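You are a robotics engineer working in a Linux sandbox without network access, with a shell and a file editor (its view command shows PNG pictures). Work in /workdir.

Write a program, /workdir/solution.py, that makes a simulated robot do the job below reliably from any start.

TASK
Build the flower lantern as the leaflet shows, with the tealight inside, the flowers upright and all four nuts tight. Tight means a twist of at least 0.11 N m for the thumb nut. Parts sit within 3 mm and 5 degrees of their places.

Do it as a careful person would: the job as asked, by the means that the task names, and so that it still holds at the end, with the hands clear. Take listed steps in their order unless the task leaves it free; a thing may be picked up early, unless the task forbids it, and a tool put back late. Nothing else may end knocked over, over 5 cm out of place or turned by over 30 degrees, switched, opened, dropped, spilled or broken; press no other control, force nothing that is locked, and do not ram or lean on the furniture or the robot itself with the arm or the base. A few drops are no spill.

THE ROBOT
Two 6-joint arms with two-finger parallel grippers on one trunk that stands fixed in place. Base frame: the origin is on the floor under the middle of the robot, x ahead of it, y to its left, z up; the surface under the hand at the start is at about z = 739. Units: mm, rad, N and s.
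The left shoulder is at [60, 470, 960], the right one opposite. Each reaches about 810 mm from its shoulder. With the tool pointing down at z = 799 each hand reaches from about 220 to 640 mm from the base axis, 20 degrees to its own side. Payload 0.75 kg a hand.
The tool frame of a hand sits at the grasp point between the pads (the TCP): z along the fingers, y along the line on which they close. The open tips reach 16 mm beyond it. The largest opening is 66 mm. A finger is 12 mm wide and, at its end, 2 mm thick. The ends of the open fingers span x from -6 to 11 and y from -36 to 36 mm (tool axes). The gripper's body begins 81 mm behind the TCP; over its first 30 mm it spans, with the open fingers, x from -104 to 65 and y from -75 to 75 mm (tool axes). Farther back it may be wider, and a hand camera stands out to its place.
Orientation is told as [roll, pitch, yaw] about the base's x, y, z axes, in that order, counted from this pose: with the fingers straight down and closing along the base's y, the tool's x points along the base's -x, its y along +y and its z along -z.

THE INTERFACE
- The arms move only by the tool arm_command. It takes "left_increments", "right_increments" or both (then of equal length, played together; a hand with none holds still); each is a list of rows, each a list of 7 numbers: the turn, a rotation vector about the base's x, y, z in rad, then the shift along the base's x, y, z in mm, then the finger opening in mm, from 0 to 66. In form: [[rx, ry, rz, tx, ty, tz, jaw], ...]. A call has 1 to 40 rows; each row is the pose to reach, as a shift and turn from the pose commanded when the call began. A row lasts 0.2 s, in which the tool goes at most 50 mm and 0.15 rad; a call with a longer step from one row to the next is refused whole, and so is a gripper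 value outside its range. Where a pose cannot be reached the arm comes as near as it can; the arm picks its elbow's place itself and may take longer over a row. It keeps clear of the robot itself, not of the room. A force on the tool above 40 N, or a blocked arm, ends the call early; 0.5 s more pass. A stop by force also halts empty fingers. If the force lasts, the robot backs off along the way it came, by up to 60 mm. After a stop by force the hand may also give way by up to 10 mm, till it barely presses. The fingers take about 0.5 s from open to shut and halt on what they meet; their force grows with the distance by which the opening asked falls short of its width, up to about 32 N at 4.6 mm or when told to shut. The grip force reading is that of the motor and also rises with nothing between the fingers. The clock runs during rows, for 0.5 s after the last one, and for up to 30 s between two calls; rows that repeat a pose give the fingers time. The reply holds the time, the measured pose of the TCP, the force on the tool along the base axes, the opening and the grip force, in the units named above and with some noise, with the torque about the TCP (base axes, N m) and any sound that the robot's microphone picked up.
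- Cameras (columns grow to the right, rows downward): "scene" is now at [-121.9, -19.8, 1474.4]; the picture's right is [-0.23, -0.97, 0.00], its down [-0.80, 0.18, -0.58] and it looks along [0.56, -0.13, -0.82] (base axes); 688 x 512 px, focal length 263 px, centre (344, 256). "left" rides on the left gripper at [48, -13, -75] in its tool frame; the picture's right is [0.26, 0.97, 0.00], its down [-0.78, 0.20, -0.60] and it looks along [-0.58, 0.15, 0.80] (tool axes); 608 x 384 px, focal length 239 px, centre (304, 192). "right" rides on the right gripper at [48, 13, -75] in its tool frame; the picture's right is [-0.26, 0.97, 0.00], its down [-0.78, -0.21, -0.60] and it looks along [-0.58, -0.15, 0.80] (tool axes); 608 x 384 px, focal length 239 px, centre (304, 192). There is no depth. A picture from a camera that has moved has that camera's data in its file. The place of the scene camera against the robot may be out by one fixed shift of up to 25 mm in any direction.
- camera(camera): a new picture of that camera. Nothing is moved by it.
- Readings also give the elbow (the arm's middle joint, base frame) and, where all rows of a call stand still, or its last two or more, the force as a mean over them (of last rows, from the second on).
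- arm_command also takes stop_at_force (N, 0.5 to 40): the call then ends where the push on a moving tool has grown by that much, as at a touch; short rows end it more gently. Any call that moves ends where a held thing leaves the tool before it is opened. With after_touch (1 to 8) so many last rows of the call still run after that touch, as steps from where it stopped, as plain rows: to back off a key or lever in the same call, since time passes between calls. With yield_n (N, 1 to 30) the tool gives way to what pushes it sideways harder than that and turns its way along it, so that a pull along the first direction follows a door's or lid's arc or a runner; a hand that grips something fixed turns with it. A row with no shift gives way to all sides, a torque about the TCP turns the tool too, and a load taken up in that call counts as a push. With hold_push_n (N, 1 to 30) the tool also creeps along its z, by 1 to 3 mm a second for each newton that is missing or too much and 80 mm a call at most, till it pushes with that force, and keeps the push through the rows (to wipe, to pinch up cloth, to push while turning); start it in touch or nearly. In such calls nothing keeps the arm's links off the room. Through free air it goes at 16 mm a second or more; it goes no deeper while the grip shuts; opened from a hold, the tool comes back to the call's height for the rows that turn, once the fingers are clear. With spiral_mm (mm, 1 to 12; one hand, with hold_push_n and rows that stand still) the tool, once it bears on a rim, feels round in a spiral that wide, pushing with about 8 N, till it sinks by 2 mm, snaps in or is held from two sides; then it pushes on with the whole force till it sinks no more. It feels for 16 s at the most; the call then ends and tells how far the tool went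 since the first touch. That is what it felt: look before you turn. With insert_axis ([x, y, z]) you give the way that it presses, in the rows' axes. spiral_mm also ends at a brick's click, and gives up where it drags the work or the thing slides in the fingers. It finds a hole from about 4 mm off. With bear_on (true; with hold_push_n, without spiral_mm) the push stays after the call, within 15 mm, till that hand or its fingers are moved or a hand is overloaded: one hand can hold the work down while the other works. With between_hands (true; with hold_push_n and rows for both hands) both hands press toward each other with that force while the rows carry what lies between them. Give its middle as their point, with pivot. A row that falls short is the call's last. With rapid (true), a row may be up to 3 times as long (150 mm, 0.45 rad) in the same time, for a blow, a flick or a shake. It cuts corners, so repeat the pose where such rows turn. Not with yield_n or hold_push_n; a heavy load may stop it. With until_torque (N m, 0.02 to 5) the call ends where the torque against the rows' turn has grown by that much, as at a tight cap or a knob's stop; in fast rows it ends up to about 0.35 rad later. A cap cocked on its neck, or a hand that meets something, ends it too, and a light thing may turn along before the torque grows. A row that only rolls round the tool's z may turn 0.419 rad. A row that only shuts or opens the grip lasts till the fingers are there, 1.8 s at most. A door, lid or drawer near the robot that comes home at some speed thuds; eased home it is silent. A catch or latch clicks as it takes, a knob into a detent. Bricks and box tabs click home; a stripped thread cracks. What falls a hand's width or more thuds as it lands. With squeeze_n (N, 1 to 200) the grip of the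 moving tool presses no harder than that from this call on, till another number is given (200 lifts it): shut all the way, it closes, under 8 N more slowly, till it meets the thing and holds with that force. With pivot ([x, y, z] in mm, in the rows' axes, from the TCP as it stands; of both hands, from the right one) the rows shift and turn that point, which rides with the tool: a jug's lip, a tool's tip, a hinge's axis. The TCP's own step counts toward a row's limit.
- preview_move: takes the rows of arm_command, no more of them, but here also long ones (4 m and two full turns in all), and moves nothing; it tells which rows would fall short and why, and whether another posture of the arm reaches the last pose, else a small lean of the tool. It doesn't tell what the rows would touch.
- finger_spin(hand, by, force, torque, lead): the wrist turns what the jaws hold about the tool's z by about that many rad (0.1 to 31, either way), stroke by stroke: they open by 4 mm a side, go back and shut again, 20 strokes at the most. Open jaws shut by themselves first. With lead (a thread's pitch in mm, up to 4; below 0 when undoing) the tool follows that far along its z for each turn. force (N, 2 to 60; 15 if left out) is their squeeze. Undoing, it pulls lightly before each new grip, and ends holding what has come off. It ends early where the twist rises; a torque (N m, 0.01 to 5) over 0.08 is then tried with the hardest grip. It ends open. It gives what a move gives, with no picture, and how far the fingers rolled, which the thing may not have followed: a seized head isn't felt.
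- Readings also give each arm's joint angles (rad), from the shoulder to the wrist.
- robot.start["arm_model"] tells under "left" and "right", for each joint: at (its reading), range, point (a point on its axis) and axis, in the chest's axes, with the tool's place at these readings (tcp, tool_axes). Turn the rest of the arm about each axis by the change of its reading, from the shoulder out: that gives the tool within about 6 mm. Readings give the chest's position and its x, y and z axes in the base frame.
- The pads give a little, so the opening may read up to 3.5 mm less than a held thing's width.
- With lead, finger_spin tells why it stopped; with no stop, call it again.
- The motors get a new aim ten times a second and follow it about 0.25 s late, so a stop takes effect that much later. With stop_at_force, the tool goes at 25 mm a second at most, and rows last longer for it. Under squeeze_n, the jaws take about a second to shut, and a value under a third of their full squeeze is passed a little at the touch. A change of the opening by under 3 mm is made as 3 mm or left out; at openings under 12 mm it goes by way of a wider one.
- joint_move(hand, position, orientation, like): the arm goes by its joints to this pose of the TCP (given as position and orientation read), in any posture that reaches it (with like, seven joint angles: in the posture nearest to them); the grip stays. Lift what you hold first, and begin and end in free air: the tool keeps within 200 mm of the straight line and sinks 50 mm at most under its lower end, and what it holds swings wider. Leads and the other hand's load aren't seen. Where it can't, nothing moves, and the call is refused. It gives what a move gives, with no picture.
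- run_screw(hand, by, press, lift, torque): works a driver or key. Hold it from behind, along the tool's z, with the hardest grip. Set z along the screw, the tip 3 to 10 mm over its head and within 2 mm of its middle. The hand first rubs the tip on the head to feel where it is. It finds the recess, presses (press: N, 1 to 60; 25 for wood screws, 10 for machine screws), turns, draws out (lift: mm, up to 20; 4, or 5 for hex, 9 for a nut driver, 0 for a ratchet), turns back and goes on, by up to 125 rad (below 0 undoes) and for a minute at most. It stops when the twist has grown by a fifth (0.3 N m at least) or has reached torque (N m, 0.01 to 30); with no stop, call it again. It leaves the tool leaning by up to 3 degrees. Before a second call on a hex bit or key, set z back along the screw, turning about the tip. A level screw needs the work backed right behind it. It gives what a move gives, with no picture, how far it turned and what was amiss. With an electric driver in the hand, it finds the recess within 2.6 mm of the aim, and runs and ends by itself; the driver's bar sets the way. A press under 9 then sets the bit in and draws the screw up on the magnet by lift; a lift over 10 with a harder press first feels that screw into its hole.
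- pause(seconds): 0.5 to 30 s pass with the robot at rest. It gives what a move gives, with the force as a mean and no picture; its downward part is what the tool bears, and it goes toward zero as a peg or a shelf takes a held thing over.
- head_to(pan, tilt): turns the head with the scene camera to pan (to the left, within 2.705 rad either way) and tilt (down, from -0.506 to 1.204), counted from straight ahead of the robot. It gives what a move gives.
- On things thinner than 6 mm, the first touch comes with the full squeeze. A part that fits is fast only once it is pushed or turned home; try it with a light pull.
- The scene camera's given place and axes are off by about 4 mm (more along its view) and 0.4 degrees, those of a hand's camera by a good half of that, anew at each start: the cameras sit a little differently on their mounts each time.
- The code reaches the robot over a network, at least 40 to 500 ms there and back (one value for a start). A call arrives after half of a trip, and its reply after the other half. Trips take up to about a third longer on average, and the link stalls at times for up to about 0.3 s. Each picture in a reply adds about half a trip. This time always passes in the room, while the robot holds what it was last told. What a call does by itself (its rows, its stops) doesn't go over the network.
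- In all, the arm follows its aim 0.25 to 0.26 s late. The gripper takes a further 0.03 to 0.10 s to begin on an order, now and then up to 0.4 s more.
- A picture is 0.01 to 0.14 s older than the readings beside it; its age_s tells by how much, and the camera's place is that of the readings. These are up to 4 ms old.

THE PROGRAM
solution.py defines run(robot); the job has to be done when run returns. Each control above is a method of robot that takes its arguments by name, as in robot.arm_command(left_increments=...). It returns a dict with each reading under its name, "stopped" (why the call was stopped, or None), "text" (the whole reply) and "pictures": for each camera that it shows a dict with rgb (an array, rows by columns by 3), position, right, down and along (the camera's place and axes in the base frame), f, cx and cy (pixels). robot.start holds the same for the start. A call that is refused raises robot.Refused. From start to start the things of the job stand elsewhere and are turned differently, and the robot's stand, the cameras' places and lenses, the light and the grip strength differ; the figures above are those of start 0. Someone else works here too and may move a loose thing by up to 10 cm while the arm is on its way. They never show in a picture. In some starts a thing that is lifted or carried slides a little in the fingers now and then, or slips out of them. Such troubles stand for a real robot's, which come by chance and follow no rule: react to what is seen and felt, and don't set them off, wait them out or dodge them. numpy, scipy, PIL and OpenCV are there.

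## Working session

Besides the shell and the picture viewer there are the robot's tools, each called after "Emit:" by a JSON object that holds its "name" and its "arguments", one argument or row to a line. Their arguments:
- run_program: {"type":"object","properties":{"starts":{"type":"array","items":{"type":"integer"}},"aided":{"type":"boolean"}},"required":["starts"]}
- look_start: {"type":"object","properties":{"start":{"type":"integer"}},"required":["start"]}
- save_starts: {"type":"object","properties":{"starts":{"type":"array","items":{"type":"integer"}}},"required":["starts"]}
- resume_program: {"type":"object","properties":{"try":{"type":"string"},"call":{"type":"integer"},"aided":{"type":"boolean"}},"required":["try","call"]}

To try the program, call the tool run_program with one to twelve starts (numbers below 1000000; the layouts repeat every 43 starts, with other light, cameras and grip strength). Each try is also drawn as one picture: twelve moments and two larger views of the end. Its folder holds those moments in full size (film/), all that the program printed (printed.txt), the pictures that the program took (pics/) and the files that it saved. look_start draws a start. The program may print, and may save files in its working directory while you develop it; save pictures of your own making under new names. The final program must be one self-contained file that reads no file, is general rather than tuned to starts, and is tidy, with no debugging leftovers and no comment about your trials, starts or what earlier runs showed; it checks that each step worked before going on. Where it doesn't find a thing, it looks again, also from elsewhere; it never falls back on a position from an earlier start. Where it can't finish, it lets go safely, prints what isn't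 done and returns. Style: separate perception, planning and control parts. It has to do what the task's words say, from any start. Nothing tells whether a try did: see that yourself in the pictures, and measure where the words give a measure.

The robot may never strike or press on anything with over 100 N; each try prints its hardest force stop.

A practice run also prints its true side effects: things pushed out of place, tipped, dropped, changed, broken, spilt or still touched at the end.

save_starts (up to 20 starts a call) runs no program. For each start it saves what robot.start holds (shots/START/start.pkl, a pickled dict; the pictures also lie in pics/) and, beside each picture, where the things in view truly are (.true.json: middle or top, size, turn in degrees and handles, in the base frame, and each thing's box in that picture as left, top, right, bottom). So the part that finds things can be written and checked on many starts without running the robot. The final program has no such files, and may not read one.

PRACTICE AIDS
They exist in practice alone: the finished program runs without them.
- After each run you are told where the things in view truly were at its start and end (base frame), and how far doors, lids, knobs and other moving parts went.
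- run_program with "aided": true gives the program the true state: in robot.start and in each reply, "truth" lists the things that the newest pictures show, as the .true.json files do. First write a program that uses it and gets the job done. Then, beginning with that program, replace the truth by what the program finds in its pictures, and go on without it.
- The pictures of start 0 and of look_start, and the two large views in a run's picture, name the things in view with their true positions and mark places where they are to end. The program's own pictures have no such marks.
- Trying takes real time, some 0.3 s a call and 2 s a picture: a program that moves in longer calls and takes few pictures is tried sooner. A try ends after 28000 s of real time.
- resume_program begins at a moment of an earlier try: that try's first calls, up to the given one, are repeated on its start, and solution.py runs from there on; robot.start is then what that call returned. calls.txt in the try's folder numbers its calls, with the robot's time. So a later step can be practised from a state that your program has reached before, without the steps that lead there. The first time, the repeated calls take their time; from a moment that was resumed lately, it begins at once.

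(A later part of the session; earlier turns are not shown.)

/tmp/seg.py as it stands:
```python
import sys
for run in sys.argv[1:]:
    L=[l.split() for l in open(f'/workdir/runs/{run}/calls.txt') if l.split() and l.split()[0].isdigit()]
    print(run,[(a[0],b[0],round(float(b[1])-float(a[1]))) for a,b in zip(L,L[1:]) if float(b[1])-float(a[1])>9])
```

Emit:
{"name": "run_program", "arguments": {
  "starts": [312,313,314,315,316,317,318,319,320,321,322,323],
  "aided": false
}}

```text
start 312: the program ran to its end; ended at 1298 s after 894 calls; force stops 0; side effects: none; picture: runs/043_start312/film.png
truly, at the start (base frame, mm): lantern base middle [525.0, -70.0, 810.0], turned -90.0 degrees; battery tealight middle [634.0, 245.0, 767.0], turned -130.0 degrees; lantern roof middle [395.0, 116.0, 771.0], turned -133.0 degrees; grooved post middle [575.0, 205.0, 796.0], turned -90.0 degrees; flower pane middle [545.0, -190.0, 793.0], turned 0.0 degrees; grooved post middle [575.0, 133.0, 796.0], turned -90.0 degrees; flower pane middle [545.0, -246.0, 793.0], turned 0.0 degrees; grooved post middle [500.0, 205.0, 796.0], turned -90.0 degrees; flower pane middle [545.0, -302.0, 793.0], turned 0.0 degrees; grooved post middle [500.0, 133.0, 796.0], turned -90.0 degrees; flower pane middle [545.0, -358.0, 793.0], turned 0.0 degrees; thumb nut middle [476.0, -167.0, 756.0], turned -72.0 degrees; thumb nut middle [372.0, -121.0, 756.0], turned 118.0 degrees; thumb nut middle [474.0, -355.0, 756.0], turned -71.0 degrees; thumb nut middle [380.0, -369.0, 756.0], turned -109.0 degrees; lantern making board middle [475.0, -70.0, 752.0], turned -90.0 degrees
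truly, at the end (base frame, mm): lantern base middle [400.0, -136.0, 809.0], turned -97.0 degrees; lantern roof middle [400.0, -136.0, 877.0], turned 174.0 degrees; grooved post middle [444.0, -101.0, 810.0], turned 174.0 degrees; flower pane middle [396.0, -176.0, 812.0], turned -7.0 degrees; grooved post middle [356.0, -171.0, 810.0], turned 173.0 degrees; flower pane middle [404.0, -96.0, 812.0], turned -7.0 degrees; grooved post middle [365.0, -92.0, 810.0], turned 174.0 degrees; flower pane middle [360.0, -131.0, 812.0], turned 83.0 degrees; grooved post middle [435.0, -181.0, 810.0], turned 173.0 degrees; thumb nut middle [364.0, -92.0, 868.0], turned -159.0 degrees; thumb nut middle [435.0, -181.0, 868.0], turned -50.0 degrees; thumb nut middle [444.0, -101.0, 868.0], turned 58.0 degrees; thumb nut middle [355.0, -172.0, 868.0], turned 2.0 degrees; large blue mat middle [405.0, -560.0, 740.0], turned 174.0 degrees
The lantern is built.

start 313: the program ran to its end; ended at 1934 s after 1245 calls; force stops 0; side effects: ln nut0 on the floor; picture: runs/043_start313/film.png
truly, at the start (base frame, mm): lantern base middle [451.0, 27.0, 810.0], turned -168.0 degrees; battery tealight middle [464.0, -83.0, 769.0], turned 122.0 degrees; lantern roof middle [356.0, 266.0, 771.0], turned -158.0 degrees; grooved post middle [575.0, 305.0, 796.0], turned -90.0 degrees; flower pane middle [545.0, -90.0, 793.0], turned 0.0 degrees; grooved post middle [575.0, 233.0, 796.0], turned -90.0 degrees; flower pane middle [545.0, -146.0, 793.0], turned 0.0 degrees; grooved post middle [500.0, 305.0, 796.0], turned -90.0 degrees; flower pane middle [545.0, -202.0, 793.0], turned 0.0 degrees; grooved post middle [500.0, 233.0, 796.0], turned -90.0 degrees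; flower pane middle [545.0, -258.0, 793.0], turned 0.0 degrees; thumb nut middle [313.0, -301.0, 748.0], turned -63.0 degrees; thumb nut middle [548.0, -36.0, 756.0], turned 161.0 degrees; thumb nut middle [461.0, -177.0, 756.0], turned 104.0 degrees; thumb nut middle [390.0, -169.0, 756.0], turned 24.0 degrees; lantern making board middle [475.0, 30.0, 752.0], turned -90.0 degrees
truly, at the end (base frame, mm): lantern base middle [394.0, -96.0, 809.0], turned -179.0 degrees; lantern roof middle [394.0, -96.0, 877.0], turned 91.0 degrees; flower pane middle [395.0, -136.0, 812.0], turned 2.0 degrees; grooved post middle [355.0, -137.0, 810.0], turned 180.0 degrees; flower pane middle [354.0, -97.0, 812.0], turned 91.0 degrees; grooved post middle [353.0, -57.0, 810.0], turned -179.0 degrees; thumb nut middle [434.0, -135.0, 868.0], turned 79.0 degrees; thumb nut middle [433.0, -55.0, 868.0], turned -52.0 degrees; thumb nut middle [353.0, -57.0, 868.0], turned 131.0 degrees; large blue mat middle [405.0, -460.0, 740.0], turned 174.0 degrees; bag of wadding middle [474.0, -699.0, 775.0]; grey parts tray middle [160.0, -620.0, 645.0], turned 180.0 degrees; foam sheet pack middle [155.0, -730.0, 688.0], turned 180.0 degrees
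Trouble: the right arm was stopped: stopped in row 5 (right hand): the held thing left the tool; the commanded pose is now the measured one.
Trouble: no nut was found.
Trouble: no nut was found.
Trouble: no nut was found.
Trouble: no nut was found.
Not done: 1 x nut not built in.

start 314: the program ran to its end; ended at 1387 s after 1012 calls; force stops 0; side effects: none; picture: runs/043_start314/film.png
truly, at the start (base frame, mm): lantern base middle [575.0, -70.0, 810.0], turned -90.0 degrees; battery tealight middle [508.0, -190.0, 769.0], turned 84.0 degrees; lantern roof middle [421.0, 90.0, 771.0], turned 39.0 degrees; grooved post middle [625.0, 205.0, 796.0], turned -90.0 degrees; flower pane middle [595.0, -190.0, 793.0], turned 0.0 degrees; grooved post middle [625.0, 133.0, 796.0], turned -90.0 degrees; flower pane middle [595.0, -246.0, 793.0], turned 0.0 degrees; grooved post middle [550.0, 205.0, 796.0], turned -90.0 degrees; flower pane middle [595.0, -302.0, 793.0], turned 0.0 degrees; grooved post middle [550.0, 133.0, 796.0], turned -90.0 degrees; flower pane middle [595.0, -358.0, 793.0], turned 0.0 degrees; thumb nut middle [452.0, -221.0, 756.0], turned -117.0 degrees; thumb nut middle [398.0, -94.0, 756.0], turned -129.0 degrees; thumb nut middle [441.0, -380.0, 756.0], turned 27.0 degrees; thumb nut middle [492.0, -267.0, 756.0], turned -62.0 degrees; lantern making board middle [525.0, -70.0, 752.0], turned -90.0 degrees
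truly, at the end (base frame, mm): lantern base middle [441.0, -114.0, 809.0], turned -159.0 degrees; lantern roof middle [441.0, -115.0, 877.0], turned 21.0 degrees; grooved post middle [464.0, -62.0, 810.0], turned -157.0 degrees; flower pane middle [427.0, -77.0, 812.0], turned 20.0 degrees; grooved post middle [418.0, -166.0, 810.0], turned -160.0 degrees; flower pane middle [404.0, -128.0, 812.0], turned 111.0 degrees; grooved post middle [389.0, -91.0, 810.0], turned -159.0 degrees; thumb nut middle [389.0, -91.0, 867.0], turned -81.0 degrees; thumb nut middle [493.0, -137.0, 868.0], turned 109.0 degrees; thumb nut middle [418.0, -166.0, 868.0], turned -154.0 degrees; thumb nut middle [464.0, -62.0, 868.0], turned 115.0 degrees; large blue mat middle [455.0, -560.0, 740.0], turned 174.0 degrees
Trouble: the post jams.
Trouble: the grip missed the nut.
The lantern is built.

start 315: the program ran to its end; ended at 1480 s after 886 calls; force stops 0; side effects: none; picture: runs/043_start315/film.png
truly, at the start (base frame, mm): lantern base middle [369.0, 18.0, 809.0], turned 33.0 degrees; battery tealight middle [460.0, 180.0, 769.0], turned -175.0 degrees; lantern roof middle [341.0, 337.0, 771.0], turned 95.0 degrees; grooved post middle [525.0, 305.0, 796.0], turned -90.0 degrees; flower pane middle [495.0, -90.0, 793.0], turned 0.0 degrees; grooved post middle [525.0, 233.0, 796.0], turned -90.0 degrees; flower pane middle [495.0, -146.0, 793.0], turned 0.0 degrees; grooved post middle [450.0, 305.0, 796.0], turned -90.0 degrees; flower pane middle [495.0, -202.0, 793.0], turned 0.0 degrees; grooved post middle [450.0, 233.0, 796.0], turned -90.0 degrees; flower pane middle [495.0, -258.0, 793.0], turned 0.0 degrees; thumb nut middle [565.0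, 28.0, 757.0], turned -111.0 degrees; thumb nut middle [338.0, -299.0, 750.0], turned -114.0 degrees; thumb nut middle [404.0, -236.0, 756.0], turned -102.0 degrees; thumb nut middle [303.0, -221.0, 756.0], turned 69.0 degrees; lantern making board middle [425.0, 30.0, 752.0], turned -90.0 degrees
truly, at the end (base frame, mm): lantern base middle [325.0, -21.0, 809.0], turned -12.0 degrees; lantern roof middle [324.0, -21.0, 877.0], turned -12.0 degrees; grooved post middle [278.0, -52.0, 809.0], turned 168.0 degrees; flower pane middle [286.0, -13.0, 812.0], turned 78.0 degrees; grooved post middle [294.0, 26.0, 810.0], turned 170.0 degrees; thumb nut middle [278.0, -52.0, 867.0], turned 151.0 degrees; thumb nut middle [294.0, 26.0, 867.0], turned 143.0 degrees; thumb nut middle [356.0, -69.0, 868.0], turned 99.0 degrees; thumb nut middle [372.0, 10.0, 868.0], turned -121.0 degrees; large blue mat middle [355.0, -460.0, 740.0], turned 174.0 degrees; bag of wadding middle [424.0, -699.0, 775.0]; grey parts tray middle [110.0, -620.0, 645.0], turned 180.0 degrees
The lantern is built.

start 316: the program ran to its end; ended at 1040 s after 801 calls; force stops 0; side effects: none; picture: runs/043_start316/film.png
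truly, at the start (base frame, mm): lantern base middle [425.0, -70.0, 810.0], turned -90.0 degrees; battery tealight middle [506.0, 79.0, 769.0], turned -147.0 degrees; lantern roof middle [273.0, -29.0, 771.0], turned -131.0 degrees; grooved post middle [475.0, 205.0, 796.0], turned -90.0 degrees; flower pane middle [445.0, -190.0, 793.0], turned 0.0 degrees; grooved post middle [475.0, 133.0, 796.0], turned -90.0 degrees; flower pane middle [445.0, -246.0, 793.0], turned 0.0 degrees; grooved post middle [400.0, 205.0, 796.0], turned -90.0 degrees; flower pane middle [445.0, -302.0, 793.0], turned 0.0 degrees; grooved post middle [400.0, 133.0, 796.0], turned -90.0 degrees; flower pane middle [445.0, -358.0, 793.0], turned 0.0 degrees; thumb nut middle [420.0, -409.0, 748.0], turned -155.0 degrees; thumb nut middle [239.0, -244.0, 756.0], turned 103.0 degrees; thumb nut middle [252.0, -346.0, 756.0], turned -75.0 degrees; lantern making board middle [375.0, -70.0, 752.0], turned -90.0 degrees; grey silicone mat middle [478.0, -53.0, 741.0], turned 180.0 degrees
truly, at the end (base frame, mm): lantern base middle [305.0, -12.0, 809.0], turned -97.0 degrees; lantern roof middle [305.0, -11.0, 877.0], turned -97.0 degrees; flower pane middle [265.0, -6.0, 812.0], turned 83.0 degrees; grooved post middle [270.0, 33.0, 810.0], turned 172.0 degrees; grooved post middle [260.0, -46.0, 810.0], turned -97.0 degrees; thumb nut middle [270.0, 33.0, 868.0], turned -77.0 degrees; thumb nut middle [339.0, -57.0, 868.0], turned -89.0 degrees; thumb nut middle [350.0, 23.0, 868.0], turned 93.0 degrees; thumb nut middle [260.0, -46.0, 868.0], turned 68.0 degrees; large blue mat middle [305.0, -560.0, 740.0], turned 174.0 degrees; large blue mat middle [580.0, -463.0, 740.0], turned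 177.0 degrees; bag of wadding middle [374.0, -799.0, 775.0]
The lantern is built.

start 317: the program ran to its end; ended at 1050 s after 784 calls; force stops 0; side effects: none; picture: runs/043_start317/film.png
truly, at the start (base frame, mm): lantern base middle [357.0, -24.0, 809.0], turned -75.0 degrees; battery tealight middle [322.0, 282.0, 768.0], turned 83.0 degrees; lantern roof middle [350.0, 180.0, 771.0], turned -90.0 degrees; grooved post middle [525.0, 305.0, 796.0], turned -90.0 degrees; flower pane middle [495.0, -90.0, 793.0], turned 0.0 degrees; grooved post middle [525.0, 233.0, 796.0], turned -90.0 degrees; flower pane middle [495.0, -146.0, 793.0], turned 0.0 degrees; grooved post middle [450.0, 305.0, 796.0], turned -90.0 degrees; flower pane middle [495.0, -202.0, 793.0], turned 0.0 degrees; grooved post middle [450.0, 233.0, 796.0], turned -90.0 degrees; flower pane middle [495.0, -258.0, 793.0], turned 0.0 degrees; thumb nut middle [331.0, 80.0, 756.0], turned 38.0 degrees; thumb nut middle [280.0, 76.0, 756.0], turned 56.0 degrees; thumb nut middle [303.0, -284.0, 756.0], turned 61.0 degrees; thumb nut middle [344.0, -204.0, 756.0], turned 38.0 degrees; lantern making board middle [425.0, 30.0, 752.0], turned -90.0 degrees
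truly, at the end (base frame, mm): lantern base middle [352.0, -21.0, 809.0], turned -81.0 degrees; lantern roof middle [351.0, -21.0, 877.0], turned -80.0 degrees; flower pane middle [312.0, -27.0, 812.0], turned 98.0 degrees; grooved post middle [306.0, 13.0, 810.0], turned -172.0 degrees; flower pane middle [346.0, 18.0, 812.0], turned 8.0 degrees; grooved post middle [318.0, -67.0, 810.0], turned -170.0 degrees; thumb nut middle [318.0, -67.0, 868.0], turned -91.0 degrees; thumb nut middle [385.0, 25.0, 868.0], turned -102.0 degrees; thumb nut middle [397.0, -54.0, 868.0], turned -144.0 degrees; thumb nut middle [306.0, 12.0, 868.0], turned -122.0 degrees; large blue mat middle [355.0, -460.0, 740.0], turned 174.0 degrees; bag of wadding middle [424.0, -699.0, 775.0]; grey parts tray middle [110.0, -620.0, 645.0], turned 180.0 degrees
The lantern is built.

start 318: the program ran to its end; ended at 1256 s after 750 calls; force stops 0; side effects: none; picture: runs/043_start318/film.png
truly, at the start (base frame, mm): lantern base middle [494.0, -40.0, 810.0], turned -70.0 degrees; battery tealight middle [516.0, 126.0, 769.0], turned 5.0 degrees; lantern roof middle [412.0, 267.0, 771.0], turned 171.0 degrees; grooved post middle [575.0, 255.0, 796.0], turned -90.0 degrees; flower pane middle [545.0, -140.0, 793.0], turned 0.0 degrees; grooved post middle [575.0, 183.0, 796.0], turned -90.0 degrees; flower pane middle [545.0, -196.0, 793.0], turned 0.0 degrees; grooved post middle [500.0, 255.0, 796.0], turned -90.0 degrees; flower pane middle [545.0, -252.0, 793.0], turned 0.0 degrees; grooved post middle [500.0, 183.0, 796.0], turned -90.0 degrees; flower pane middle [545.0, -308.0, 793.0], turned 0.0 degrees; thumb nut middle [364.0, -129.0, 756.0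], turned -15.0 degrees; thumb nut middle [316.0, -311.0, 750.0], turned 97.0 degrees; thumb nut middle [356.0, -323.0, 756.0], turned -2.0 degrees; thumb nut middle [471.0, -288.0, 756.0], turned -91.0 degrees; bag of wadding middle [474.0, -749.0, 775.0]
truly, at the end (base frame, mm): lantern base middle [389.0, -102.0, 809.0], turned -96.0 degrees; battery tealight middle [389.0, -101.0, 788.0], turned 45.0 degrees; lantern roof middle [412.0, 266.0, 771.0], turned 171.0 degrees; grooved post middle [425.0, -146.0, 810.0], turned -95.0 degrees; flower pane middle [544.0, -182.0, 765.0], turned 2.0 degrees; grooved post middle [354.0, -58.0, 810.0], turned -95.0 degrees; flower pane middle [385.0, -142.0, 812.0], turned -7.0 degrees; grooved post middle [434.0, -67.0, 810.0], turned -96.0 degrees; flower pane middle [429.0, -106.0, 812.0], turned 84.0 degrees; grooved post middle [346.0, -137.0, 810.0], turned 174.0 degrees; flower pane middle [394.0, -62.0, 812.0], turned -7.0 degrees; thumb nut middle [398.0, -276.0, 756.0], turned 5.0 degrees; thumb nut middle [315.0, -310.0, 750.0], turned 98.0 degrees; thumb nut middle [357.0, -324.0, 756.0], turned -1.0 degrees; thumb nut middle [472.0, -289.0, 756.0], turned -91.0 degrees; large blue mat middle [405.0, -510.0, 740.0], turned 174.0 degrees
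Trouble: the right arm was stopped: stopped in row 7 (right hand): the held thing left the tool; the commanded pose is now the measured one.
Trouble: no pane was found.
Trouble: no pane was found.
Trouble: no pane was found.
Not done: 1 x pane not built in, 1 x roof not built in, 4 x nut not built in.

start 319: the program ran to its end; ended at 2591 s after 1511 calls; force stops 0; side effects: none; picture: runs/043_start319/film.png
truly, at the start (base frame, mm): lantern base middle [475.0, 30.0, 810.0], turned -90.0 degrees; battery tealight middle [568.0, 189.0, 769.0], turned 95.0 degrees; lantern roof middle [347.0, 211.0, 771.0], turned -113.0 degrees; grooved post middle [525.0, 305.0, 796.0], turned -90.0 degrees; flower pane middle [495.0, -90.0, 793.0], turned 0.0 degrees; grooved post middle [525.0, 233.0, 796.0], turned -90.0 degrees; flower pane middle [495.0, -146.0, 793.0], turned 0.0 degrees; grooved post middle [450.0, 305.0, 796.0], turned -90.0 degrees; flower pane middle [495.0, -202.0, 793.0], turned 0.0 degrees; grooved post middle [450.0, 233.0, 796.0], turned -90.0 degrees; flower pane middle [495.0, -258.0, 793.0], turned 0.0 degrees; thumb nut middle [388.0, -86.0, 756.0], turned 41.0 degrees; thumb nut middle [279.0, -271.0, 756.0], turned 44.0 degrees; thumb nut middle [444.0, -173.0, 756.0], turned 177.0 degrees; thumb nut middle [405.0, -273.0, 756.0], turned 176.0 degrees; lantern making board middle [425.0, 30.0, 752.0], turned -90.0 degrees
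truly, at the end (base frame, mm): lantern base middle [309.0, 44.0, 809.0], turned 103.0 degrees; lantern roof middle [309.0, 43.0, 877.0], turned 103.0 degrees; grooved post middle [278.0, -5.0, 809.0], turned 104.0 degrees; flower pane middle [348.0, 52.0, 812.0], turned -77.0 degrees; grooved post middle [356.0, 14.0, 810.0], turned 103.0 degrees; grooved post middle [261.0, 73.0, 809.0], turned -77.0 degrees; grooved post middle [339.0, 91.0, 810.0], turned 13.0 degrees; flower pane middle [270.0, 34.0, 812.0], turned -77.0 degrees; thumb nut middle [356.0, 13.0, 868.0], turned -112.0 degrees; thumb nut middle [261.0, 74.0, 867.0], turned 124.0 degrees; thumb nut middle [278.0, -4.0, 867.0], turned 22.0 degrees; thumb nut middle [339.0, 91.0, 868.0], turned 88.0 degrees; large blue mat middle [355.0, -460.0, 740.0], turned 174.0 degrees; bag of wadding middle [424.0, -699.0, 775.0]; grey parts tray middle [110.0, -620.0, 645.0], turned 180.0 degrees
Trouble: the nut is not where it was.
Trouble: the right arm was stopped: stopped in row 6 (right hand): the held thing left the tool; the commanded pose is now the measured one.
Trouble: the nut isn't seen on its rod.
Trouble: no place was found to stand the nut on.
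Trouble: the lantern is not where it was.
Trouble: the nut isn't seen on its rod.
Trouble: the nut is not where it was.
The lantern is built.

start 320: the program ran to its end; ended at 1254 s after 855 calls; force stops 0; side effects: none; picture: runs/043_start320/film.png
truly, at the start (base frame, mm): lantern base middle [435.0, -98.0, 810.0], turned 179.0 degrees; battery tealight middle [388.0, 198.0, 768.0], turned 161.0 degrees; lantern roof middle [293.0, -178.0, 771.0], turned -170.0 degrees; grooved post middle [525.0, 205.0, 796.0], turned -90.0 degrees; flower pane middle [495.0, -190.0, 793.0], turned 0.0 degrees; grooved post middle [525.0, 133.0, 796.0], turned -90.0 degrees; flower pane middle [495.0, -246.0, 793.0], turned 0.0 degrees; grooved post middle [450.0, 205.0, 796.0], turned -90.0 degrees; flower pane middle [495.0, -302.0, 793.0], turned 0.0 degrees; grooved post middle [450.0, 133.0, 796.0], turned -90.0 degrees; flower pane middle [495.0, -358.0, 793.0], turned 0.0 degrees; thumb nut middle [559.0, -6.0, 757.0], turned 129.0 degrees; thumb nut middle [486.0, 79.0, 756.0], turned 68.0 degrees; thumb nut middle [392.0, -313.0, 756.0], turned -157.0 degrees; thumb nut middle [355.0, -368.0, 756.0], turned -16.0 degrees; lantern making board middle [425.0, -70.0, 752.0], turned -90.0 degrees
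truly, at the end (base frame, mm): lantern base middle [357.0, -5.0, 809.0], turned 170.0 degrees; lantern roof middle [358.0, -6.0, 877.0], turned 170.0 degrees; grooved post middle [403.0, 27.0, 810.0], turned 170.0 degrees; flower pane middle [317.0, 1.0, 812.0], turned 81.0 degrees; grooved post middle [390.0, -52.0, 810.0], turned 171.0 degrees; grooved post middle [324.0, 40.0, 810.0], turned 170.0 degrees; grooved post middle [311.0, -38.0, 810.0], turned -99.0 degrees; flower pane middle [396.0, -12.0, 812.0], turned 81.0 degrees; thumb nut middle [324.0, 41.0, 868.0], turned 98.0 degrees; thumb nut middle [403.0, 27.0, 868.0], turned -146.0 degrees; thumb nut middle [311.0, -38.0, 868.0], turned 48.0 degrees; thumb nut middle [390.0, -52.0, 868.0], turned 125.0 degrees; large blue mat middle [355.0, -560.0, 740.0], turned 174.0 degrees
The lantern is built.

start 321: the program ran to its end; ended at 1636 s after 1013 calls; force stops 0; side effects: none; picture: runs/043_start321/film.png
truly, at the start (base frame, mm): lantern base middle [427.0, -33.0, 810.0], turned -129.0 degrees; battery tealight middle [351.0, 282.0, 768.0], turned -36.0 degrees; lantern roof middle [294.0, 160.0, 771.0], turned -87.0 degrees; grooved post middle [525.0, 255.0, 796.0], turned -90.0 degrees; flower pane middle [495.0, -140.0, 793.0], turned 0.0 degrees; grooved post middle [525.0, 183.0, 796.0], turned -90.0 degrees; flower pane middle [495.0, -196.0, 793.0], turned 0.0 degrees; grooved post middle [450.0, 255.0, 796.0], turned -90.0 degrees; flower pane middle [495.0, -252.0, 793.0], turned 0.0 degrees; grooved post middle [450.0, 183.0, 796.0], turned -90.0 degrees; flower pane middle [495.0, -308.0, 793.0], turned 0.0 degrees; thumb nut middle [266.0, -45.0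, 750.0], turned -141.0 degrees; thumb nut middle [439.0, 132.0, 756.0], turned -132.0 degrees; thumb nut middle [322.0, -223.0, 756.0], turned 135.0 degrees; thumb nut middle [407.0, -257.0, 756.0], turned 82.0 degrees; lantern making board middle [425.0, -20.0, 752.0], turned -90.0 degrees
truly, at the end (base frame, mm): lantern base middle [333.0, -50.0, 809.0], turned -150.0 degrees; lantern roof middle [332.0, -50.0, 877.0], turned -59.0 degrees; grooved post middle [347.0, 4.0, 810.0], turned -150.0 degrees; flower pane middle [312.0, -15.0, 812.0], turned 30.0 degrees; grooved post middle [278.0, -36.0, 809.0], turned -150.0 degrees; flower pane middle [298.0, -70.0, 812.0], turned 121.0 degrees; grooved post middle [319.0, -105.0, 810.0], turned -59.0 degrees; thumb nut middle [387.0, -65.0, 868.0], turned 67.0 degrees; thumb nut middle [318.0, -105.0, 868.0], turned -140.0 degrees; thumb nut middle [347.0, 4.0, 868.0], turned -68.0 degrees; thumb nut middle [278.0, -36.0, 867.0], turned -85.0 degrees; large blue mat middle [355.0, -510.0, 740.0], turned 174.0 degrees; bag of wadding middle [424.0, -749.0, 775.0]
Trouble: the pane jams.
Trouble: the nut is not where it was.
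The lantern is built.

start 322: the program ran to its end; ended at 1289 s after 772 calls; force stops 0; side effects: none; picture: runs/043_start322/film.png
truly, at the start (base frame, mm): lantern base middle [425.0, -20.0, 810.0], turned -90.0 degrees; battery tealight middle [377.0, -171.0, 769.0], turned 89.0 degrees; lantern roof middle [304.0, 191.0, 771.0], turned 70.0 degrees; grooved post middle [475.0, 255.0, 796.0], turned -90.0 degrees; flower pane middle [445.0, -140.0, 793.0], turned 0.0 degrees; grooved post middle [475.0, 183.0, 796.0], turned -90.0 degrees; flower pane middle [445.0, -196.0, 793.0], turned 0.0 degrees; grooved post middle [400.0, 255.0, 796.0], turned -90.0 degrees; flower pane middle [445.0, -252.0, 793.0], turned 0.0 degrees; grooved post middle [400.0, 183.0, 796.0], turned -90.0 degrees; flower pane middle [445.0, -308.0, 793.0], turned 0.0 degrees; thumb nut middle [260.0, -81.0, 756.0], turned -101.0 degrees; thumb nut middle [271.0, -29.0, 756.0], turned -115.0 degrees; thumb nut middle [254.0, -234.0, 756.0], turned -100.0 degrees; thumb nut middle [332.0, -316.0, 756.0], turned -80.0 degrees; lantern making board middle [375.0, -20.0, 752.0], turned -90.0 degrees
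truly, at the end (base frame, mm): lantern base middle [390.0, 19.0, 810.0], turned -120.0 degrees; lantern roof middle [389.0, 18.0, 877.0], turned 60.0 degrees; flower pane middle [355.0, 38.0, 813.0], turned 61.0 degrees; grooved post middle [336.0, 4.0, 810.0], turned 149.0 degrees; flower pane middle [370.0, -16.0, 813.0], turned -30.0 degrees; grooved post middle [405.0, -36.0, 810.0], turned -30.0 degrees; grooved post middle [375.0, 74.0, 810.0], turned 152.0 degrees; thumb nut middle [444.0, 34.0, 871.0], turned -45.0 degrees; thumb nut middle [239.0, -322.0, 756.0], turned -174.0 degrees; thumb nut middle [254.0, -234.0, 756.0], turned -100.0 degrees; thumb nut middle [332.0, -316.0, 756.0], turned -80.0 degrees; large blue mat middle [305.0, -510.0, 740.0], turned 174.0 degrees; bag of wadding middle [374.0, -749.0, 775.0]; large blue mat middle [580.0, -413.0, 740.0], turned 177.0 degrees
Trouble: the nut has tipped between the fingers.
Trouble: the nut isn't seen on its rod.
Trouble: a nut on its rod is out of reach.
Trouble: a nut on its rod is out of reach.
Trouble: a nut on its rod is out of reach.
Not done: 3 x nut not built in, a nut not tight.

start 323: the program ran to its end; ended at 1286 s after 876 calls; force stops 0; side effects: none; picture: runs/043_start323/film.png
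truly, at the start (base frame, mm): lantern base middle [475.0, -70.0, 810.0], turned -90.0 degrees; battery tealight middle [409.0, 71.0, 769.0], turned 84.0 degrees; lantern roof middle [314.0, 27.0, 771.0], turned 4.0 degrees; grooved post middle [525.0, 205.0, 796.0], turned -90.0 degrees; flower pane middle [495.0, -190.0, 793.0], turned 0.0 degrees; grooved post middle [525.0, 133.0, 796.0], turned -90.0 degrees; flower pane middle [495.0, -246.0, 793.0], turned 0.0 degrees; grooved post middle [450.0, 205.0, 796.0], turned -90.0 degrees; flower pane middle [495.0, -302.0, 793.0], turned 0.0 degrees; grooved post middle [450.0, 133.0, 796.0], turned -90.0 degrees; flower pane middle [495.0, -358.0, 793.0], turned 0.0 degrees; thumb nut middle [293.0, -367.0, 756.0], turned 55.0 degrees; thumb nut middle [306.0, -250.0, 756.0], turned 87.0 degrees; thumb nut middle [422.0, -309.0, 756.0], turned 108.0 degrees; thumb nut middle [374.0, -367.0, 756.0], turned -166.0 degrees; lantern making board middle [425.0, -70.0, 752.0], turned -90.0 degrees
truly, at the end (base frame, mm): lantern base middle [345.0, -53.0, 809.0], turned -100.0 degrees; lantern roof middle [345.0, -53.0, 877.0], turned -11.0 degrees; grooved post middle [377.0, -100.0, 810.0], turned 170.0 degrees; flower pane middle [306.0, -46.0, 812.0], turned 79.0 degrees; grooved post middle [313.0, -6.0, 810.0], turned 169.0 degrees; grooved post middle [298.0, -85.0, 810.0], turned 168.0 degrees; thumb nut middle [391.0, -20.0, 868.0], turned 176.0 degrees; thumb nut middle [377.0, -99.0, 868.0], turned -174.0 degrees; thumb nut middle [298.0, -85.0, 868.0], turned -129.0 degrees; thumb nut middle [313.0, -6.0, 868.0], turned -26.0 degrees; large blue mat middle [355.0, -560.0, 740.0], turned 174.0 degrees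; large blue mat middle [630.0, -463.0, 740.0], turned 177.0 degrees; bag of wadding middle [424.0, -799.0, 775.0]
The lantern is built.
```

```bash
cd /workdir
ls runs | tail -14; cmp solution.py keep041/solution.py && echo same
```

```text
040_start310
040_start311
043_start312
043_start313
043_start314
043_start315
043_start316
043_start317
043_start318
043_start319
043_start320
043_start321
043_start322
043_start323
same
```

```bash
cd /workdir && python3 /tmp/seg.py 043_start313 043_start318 043_start322 043_start319 043_start314 043_start321; cat dev/p7_arm.py | sed -n 57,116p; sed -n 153,200p dev/p7_arm.py; sed -n 1,52p dev/p8_skills.py
```

```text
043_start313 [('62', '63', 34), ('796', '797', 14), ('1071', '1072', 10), ('1125', '1126', 11)]
043_start318 [('62', '63', 34), ('464', '465', 10), ('518', '519', 12), ('576', '577', 15), ('630', '631', 12), ('688', '689', 10), ('742', '743', 11)]
043_start322 [('62', '63', 34)]
043_start319 [('62', '63', 34), ('123', '124', 13), ('649', '650', 11), ('735', '736', 22), ('808', '809', 10), ('909', '910', 16), ('927', '928', 10), ('1030', '1031', 11), ('1139', '1140', 12), ('1237', '1238', 14), ('1387', '1388', 14)]
043_start314 [('62', '63', 34), ('362', '363', 10), ('629', '630', 10)]
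043_start321 [('62', '63', 34), ('645', '646', 9), ('856', '857', 15), ('877', '878', 17)]

    def take_charge(self):
        """Commands the arm to stay where it is, so that the commanded pose is known exactly."""
        self.order = self.kinematics.forward(self.band(self.joints)[0])
        position, orientation = self.order[:3, 3], Rotation.from_matrix(self.order[:3, :3] @ POINTING_DOWN).as_euler("xyz")
        try:
            self.read(self.robot.joint_move(hand=self.side, position=position.tolist(), orientation=orientation.tolist(), like=self.angles))
        except self.robot.Refused as refusal:
            print(f"The {self.side} arm keeps its command: {refusal}")

    def postures(self, poses):
        postures = [self.kinematics.reading_for(T) for T in poses]
        if any(q is None for q in postures):
            raise Trouble(f"a pose is out of the {self.side} arm's reach")
        return postures

    def commands(self, postures, speed):
        """Commanded joint angles, row by row, that lead the joints through the postures."""
        stations, strain = [self.taut(postures[0] - self.joints)], self.strain().clip(-1, 1)
        for before, q in zip([self.joints, *postures], postures):
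            strain = np.where(abs(q - before) > 4e-4, np.sign(q - before), strain)
            middle, half = self.band(q)
            stations.append(middle + strain * half)
        fine = np.vstack([stations[0], *(np.linspace(a, b, 2 + int(abs(b - a).max() / 0.05))[1:]
                                         for a, b in zip(stations, stations[1:]))])
        tools = [self.kinematics.forward(q) for q in fine]
        steps = np.array([difference(b, a) for a, b in zip(tools, tools[1:])])
        cost = np.maximum(np.linalg.norm(steps[:, :3], axis=1) / (0.2 * speed), np.linalg.norm(steps[:, 3:], axis=1) / 0.135)
        reached = np.r_[0, np.cumsum(cost + 1e-9)]
        marks = np.linspace(0, reached[-1], int(reached[-1]) + 2)
        if len(marks) > 2:
            marks = np.insert(marks, -1, 0.25 * marks[-2] + 0.75 * marks[-1])
        rows = np.array([np.interp(marks[1:], reached, column) for column in fine.T]).T
        return np.vstack([self.ramp(stations[0]), rows]) if abs(stations[0] - self.command).max() > 0.003 else rows

    def taut(self, step):
        """The command at which no joint has moved yet, but all are about to make their step."""
        middle, half = self.band(self.joints)
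        slack = (abs(step) > 4e-4) & (np.sign(step) * self.strain() < 0.8)
        return np.where(slack, middle + 0.8 * np.sign(step) * half, self.command)

    def ramp(self, command):
        """Commanded joint angles, row by row, that lead straight to a command."""
        return np.linspace(self.command, command, 2 + int(abs(command - self.command).max() / 0.04))[1:]

    def play(self, poses, **options):
        """Commands the poses, one a row, in one call; tells why it was stopped, if it was."""
        steps = [difference(T, self.order) for T in poses]
        for before, step in zip(steps, steps[1:]):
            if before[3:] @ step[3:] < -1:  # past half a turn
                step[3:] -= 2 * np.pi * unit(step[3:])
        rows = [[*map(float, step[3:]), *map(float, step[:3]), float(self.jaw)] for step in steps]
        reply = self.robot.arm_command(**{self.side + "_increments": rows}, **options)
        self.read(reply)
        self.order = poses[-1]
        stopped = "out of reach" if "out of reach" in reply["text"] else reply["stopped"]
        if stopped:
            self.take_charge()
        return stopped

    def settle(self, T, point=(0, 0, 0), across=0.5, along=1.5, angle=0.012, tries=4, bearing=False):
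        """Nudges the joints until the point lies within across (level) and along (in height) of its place."""
        allowed = np.array([across, across, along, angle, angle, angle])
        for k in range(tries):
            miss = self.miss(T, point)
            if np.hypot(*miss[:2]) < across and (abs(miss) < allowed).all() or (miss[2] < -1 and self.force[2] > 9):
                break
            self.nudge(miss * (1 if k < 2 else 0.6), point, allowed, bearing)

    def nudge(self, miss, point, allowed, bearing):
        """One small step, preferring joints that need not turn back."""
        q = self.joints + self.kinematics.deviation(self.joints)
        slopes = self.kinematics.jacobian(q, apply(self.kinematics.forward(q), point)) / allowed[:, None]
        half, strain, best = self.band(self.joints)[1], self.strain().clip(-1, 1), (np.inf, None)
        for used in np.array(list(itertools.product((True, False), repeat=6))[:-1]):
            step, part = np.zeros(6), slopes[:, used]
            step[used] = np.linalg.solve(part.T @ part + np.eye(used.sum()) / 0.1 ** 2, part.T @ (miss / allowed))
            scatter = (0.2 * half.clip(max=0.006) + 0.12 * half * abs(np.sign(step) - strain)) * used * np.linalg.norm(slopes, axis=0)
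            best = min(best, (((slopes @ step - miss / allowed) ** 2).sum() + scatter @ scatter, step), key=lambda pair: pair[0])
        step = best[1]
        change = step + half * np.where(step != 0, np.sign(step) - strain, 0)
        self.send(self.ramp(self.command + change), bearing)


# ======================================================================================
# Control: the hands' skills
# ======================================================================================

PARKED = {side: pose((260, 440 * sign, 1000), POINTING_DOWN) for side, sign in SIDES.items()}
# From where the left hand surveys the bench (x, y, z, roll, pitch, yaw); the right one mirrors it.
SURVEY = ((240, 370, 1000, 0.1, 0.3, 0.2), (330, 330, 1000, 0, 0.2, -0.2), (430, 340, 980, 0.1, -0.1, 0.6),
          (530, 300, 965, 0, -0.35, -0.3), (510, 210, 975, 0.15, -0.3, 0.5), (520, 150, 965, -0.35, -0.4, -0.9),
          (430, 130, 990, -0.35, -0.1, -1.6), (400, 200, 950, 0.05, 0.15, -2.3), (290, 130, 1020, -0.25, 0.1, -1.2),
          (250, 130, 980, -0.1, 0.15, -0.3), (350, 150, 950, 0.2, -0.2, 0.5), (450, 140, 950, -0.15, -0.25, 0.0),
          (400, 300, 1010, 0, 0.1, 2.0))
# The aim is off by these shifts in turn, where a part doesn't go in at once.
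SEARCH = np.vstack([np.zeros((2, 3)), 1.2 * ring_directions(4), 2.2 * ring_directions(6) @ rot_z(0.5), 3.2 * ring_directions(6)])
STROKE = 2.7          # the wrist rolls from minus to plus this angle
FREE_RUN = 35.5       # a nut turns at least this far from the start of its thread before it meets the roof
NUT_OPENING = 33.0
GENTLE_SQUEEZE, FULL_SQUEEZE = 12.0, 200.0  # in N; the tealight's shell is thin
TIGHT = 0.19          # the twist, in N m, to which the nuts are tightened; the wrist's friction is part of it


class Hand:
    """An arm that takes, carries and puts the bench's parts."""

    def __init__(self, arm, planner):
        self.arm, self.side, self.planner, self.bench = arm, arm.side, planner, planner.bench
        self.part = self.grip = self.held = None  # what it holds, how, and at which pose in the tool's frame
        self.goal = None                          # the pose, in the base's frame, at which that is to sit
        self.view = None

    # ---- moving and looking

    def load(self):
        return np.zeros((0, 3)) if self.part is None else apply(self.held, self.part.shape.skin[::7])

    def aloft(self, T):
        return self.planner.aloft(self.side, T, self.load())

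    def travel(self, T):
        self.arm.follow(self.planner.way(self.side, self.arm.tool, T, self.load()))
        self.carry()

    def park(self):
        if np.linalg.norm(difference(self.arm.tool, PARKED[self.side])[:3]) > 40:
            self.travel(self.aloft(PARKED[self.side]))

    def carry(self):
        if self.part is not None:
            self.part.pose = self.arm.tool @ self.held

    def look(self):
```

Emit:
{"name": "save_starts", "arguments": {
  "starts": [313,314,318,319,321,322]
}}

```text
shots/313: start.pkl, pics/000_scene.true.json, pics/000_right.true.json, pics/000_left.true.json
shots/314: start.pkl, pics/000_scene.true.json, pics/000_right.true.json, pics/000_left.true.json
shots/318: start.pkl, pics/000_scene.true.json, pics/000_right.true.json, pics/000_left.true.json
shots/319: start.pkl, pics/000_scene.true.json, pics/000_right.true.json, pics/000_left.true.json
shots/321: start.pkl, pics/000_scene.true.json, pics/000_right.true.json, pics/000_left.true.json
shots/322: start.pkl, pics/000_scene.true.json, pics/000_right.true.json, pics/000_left.true.json
```

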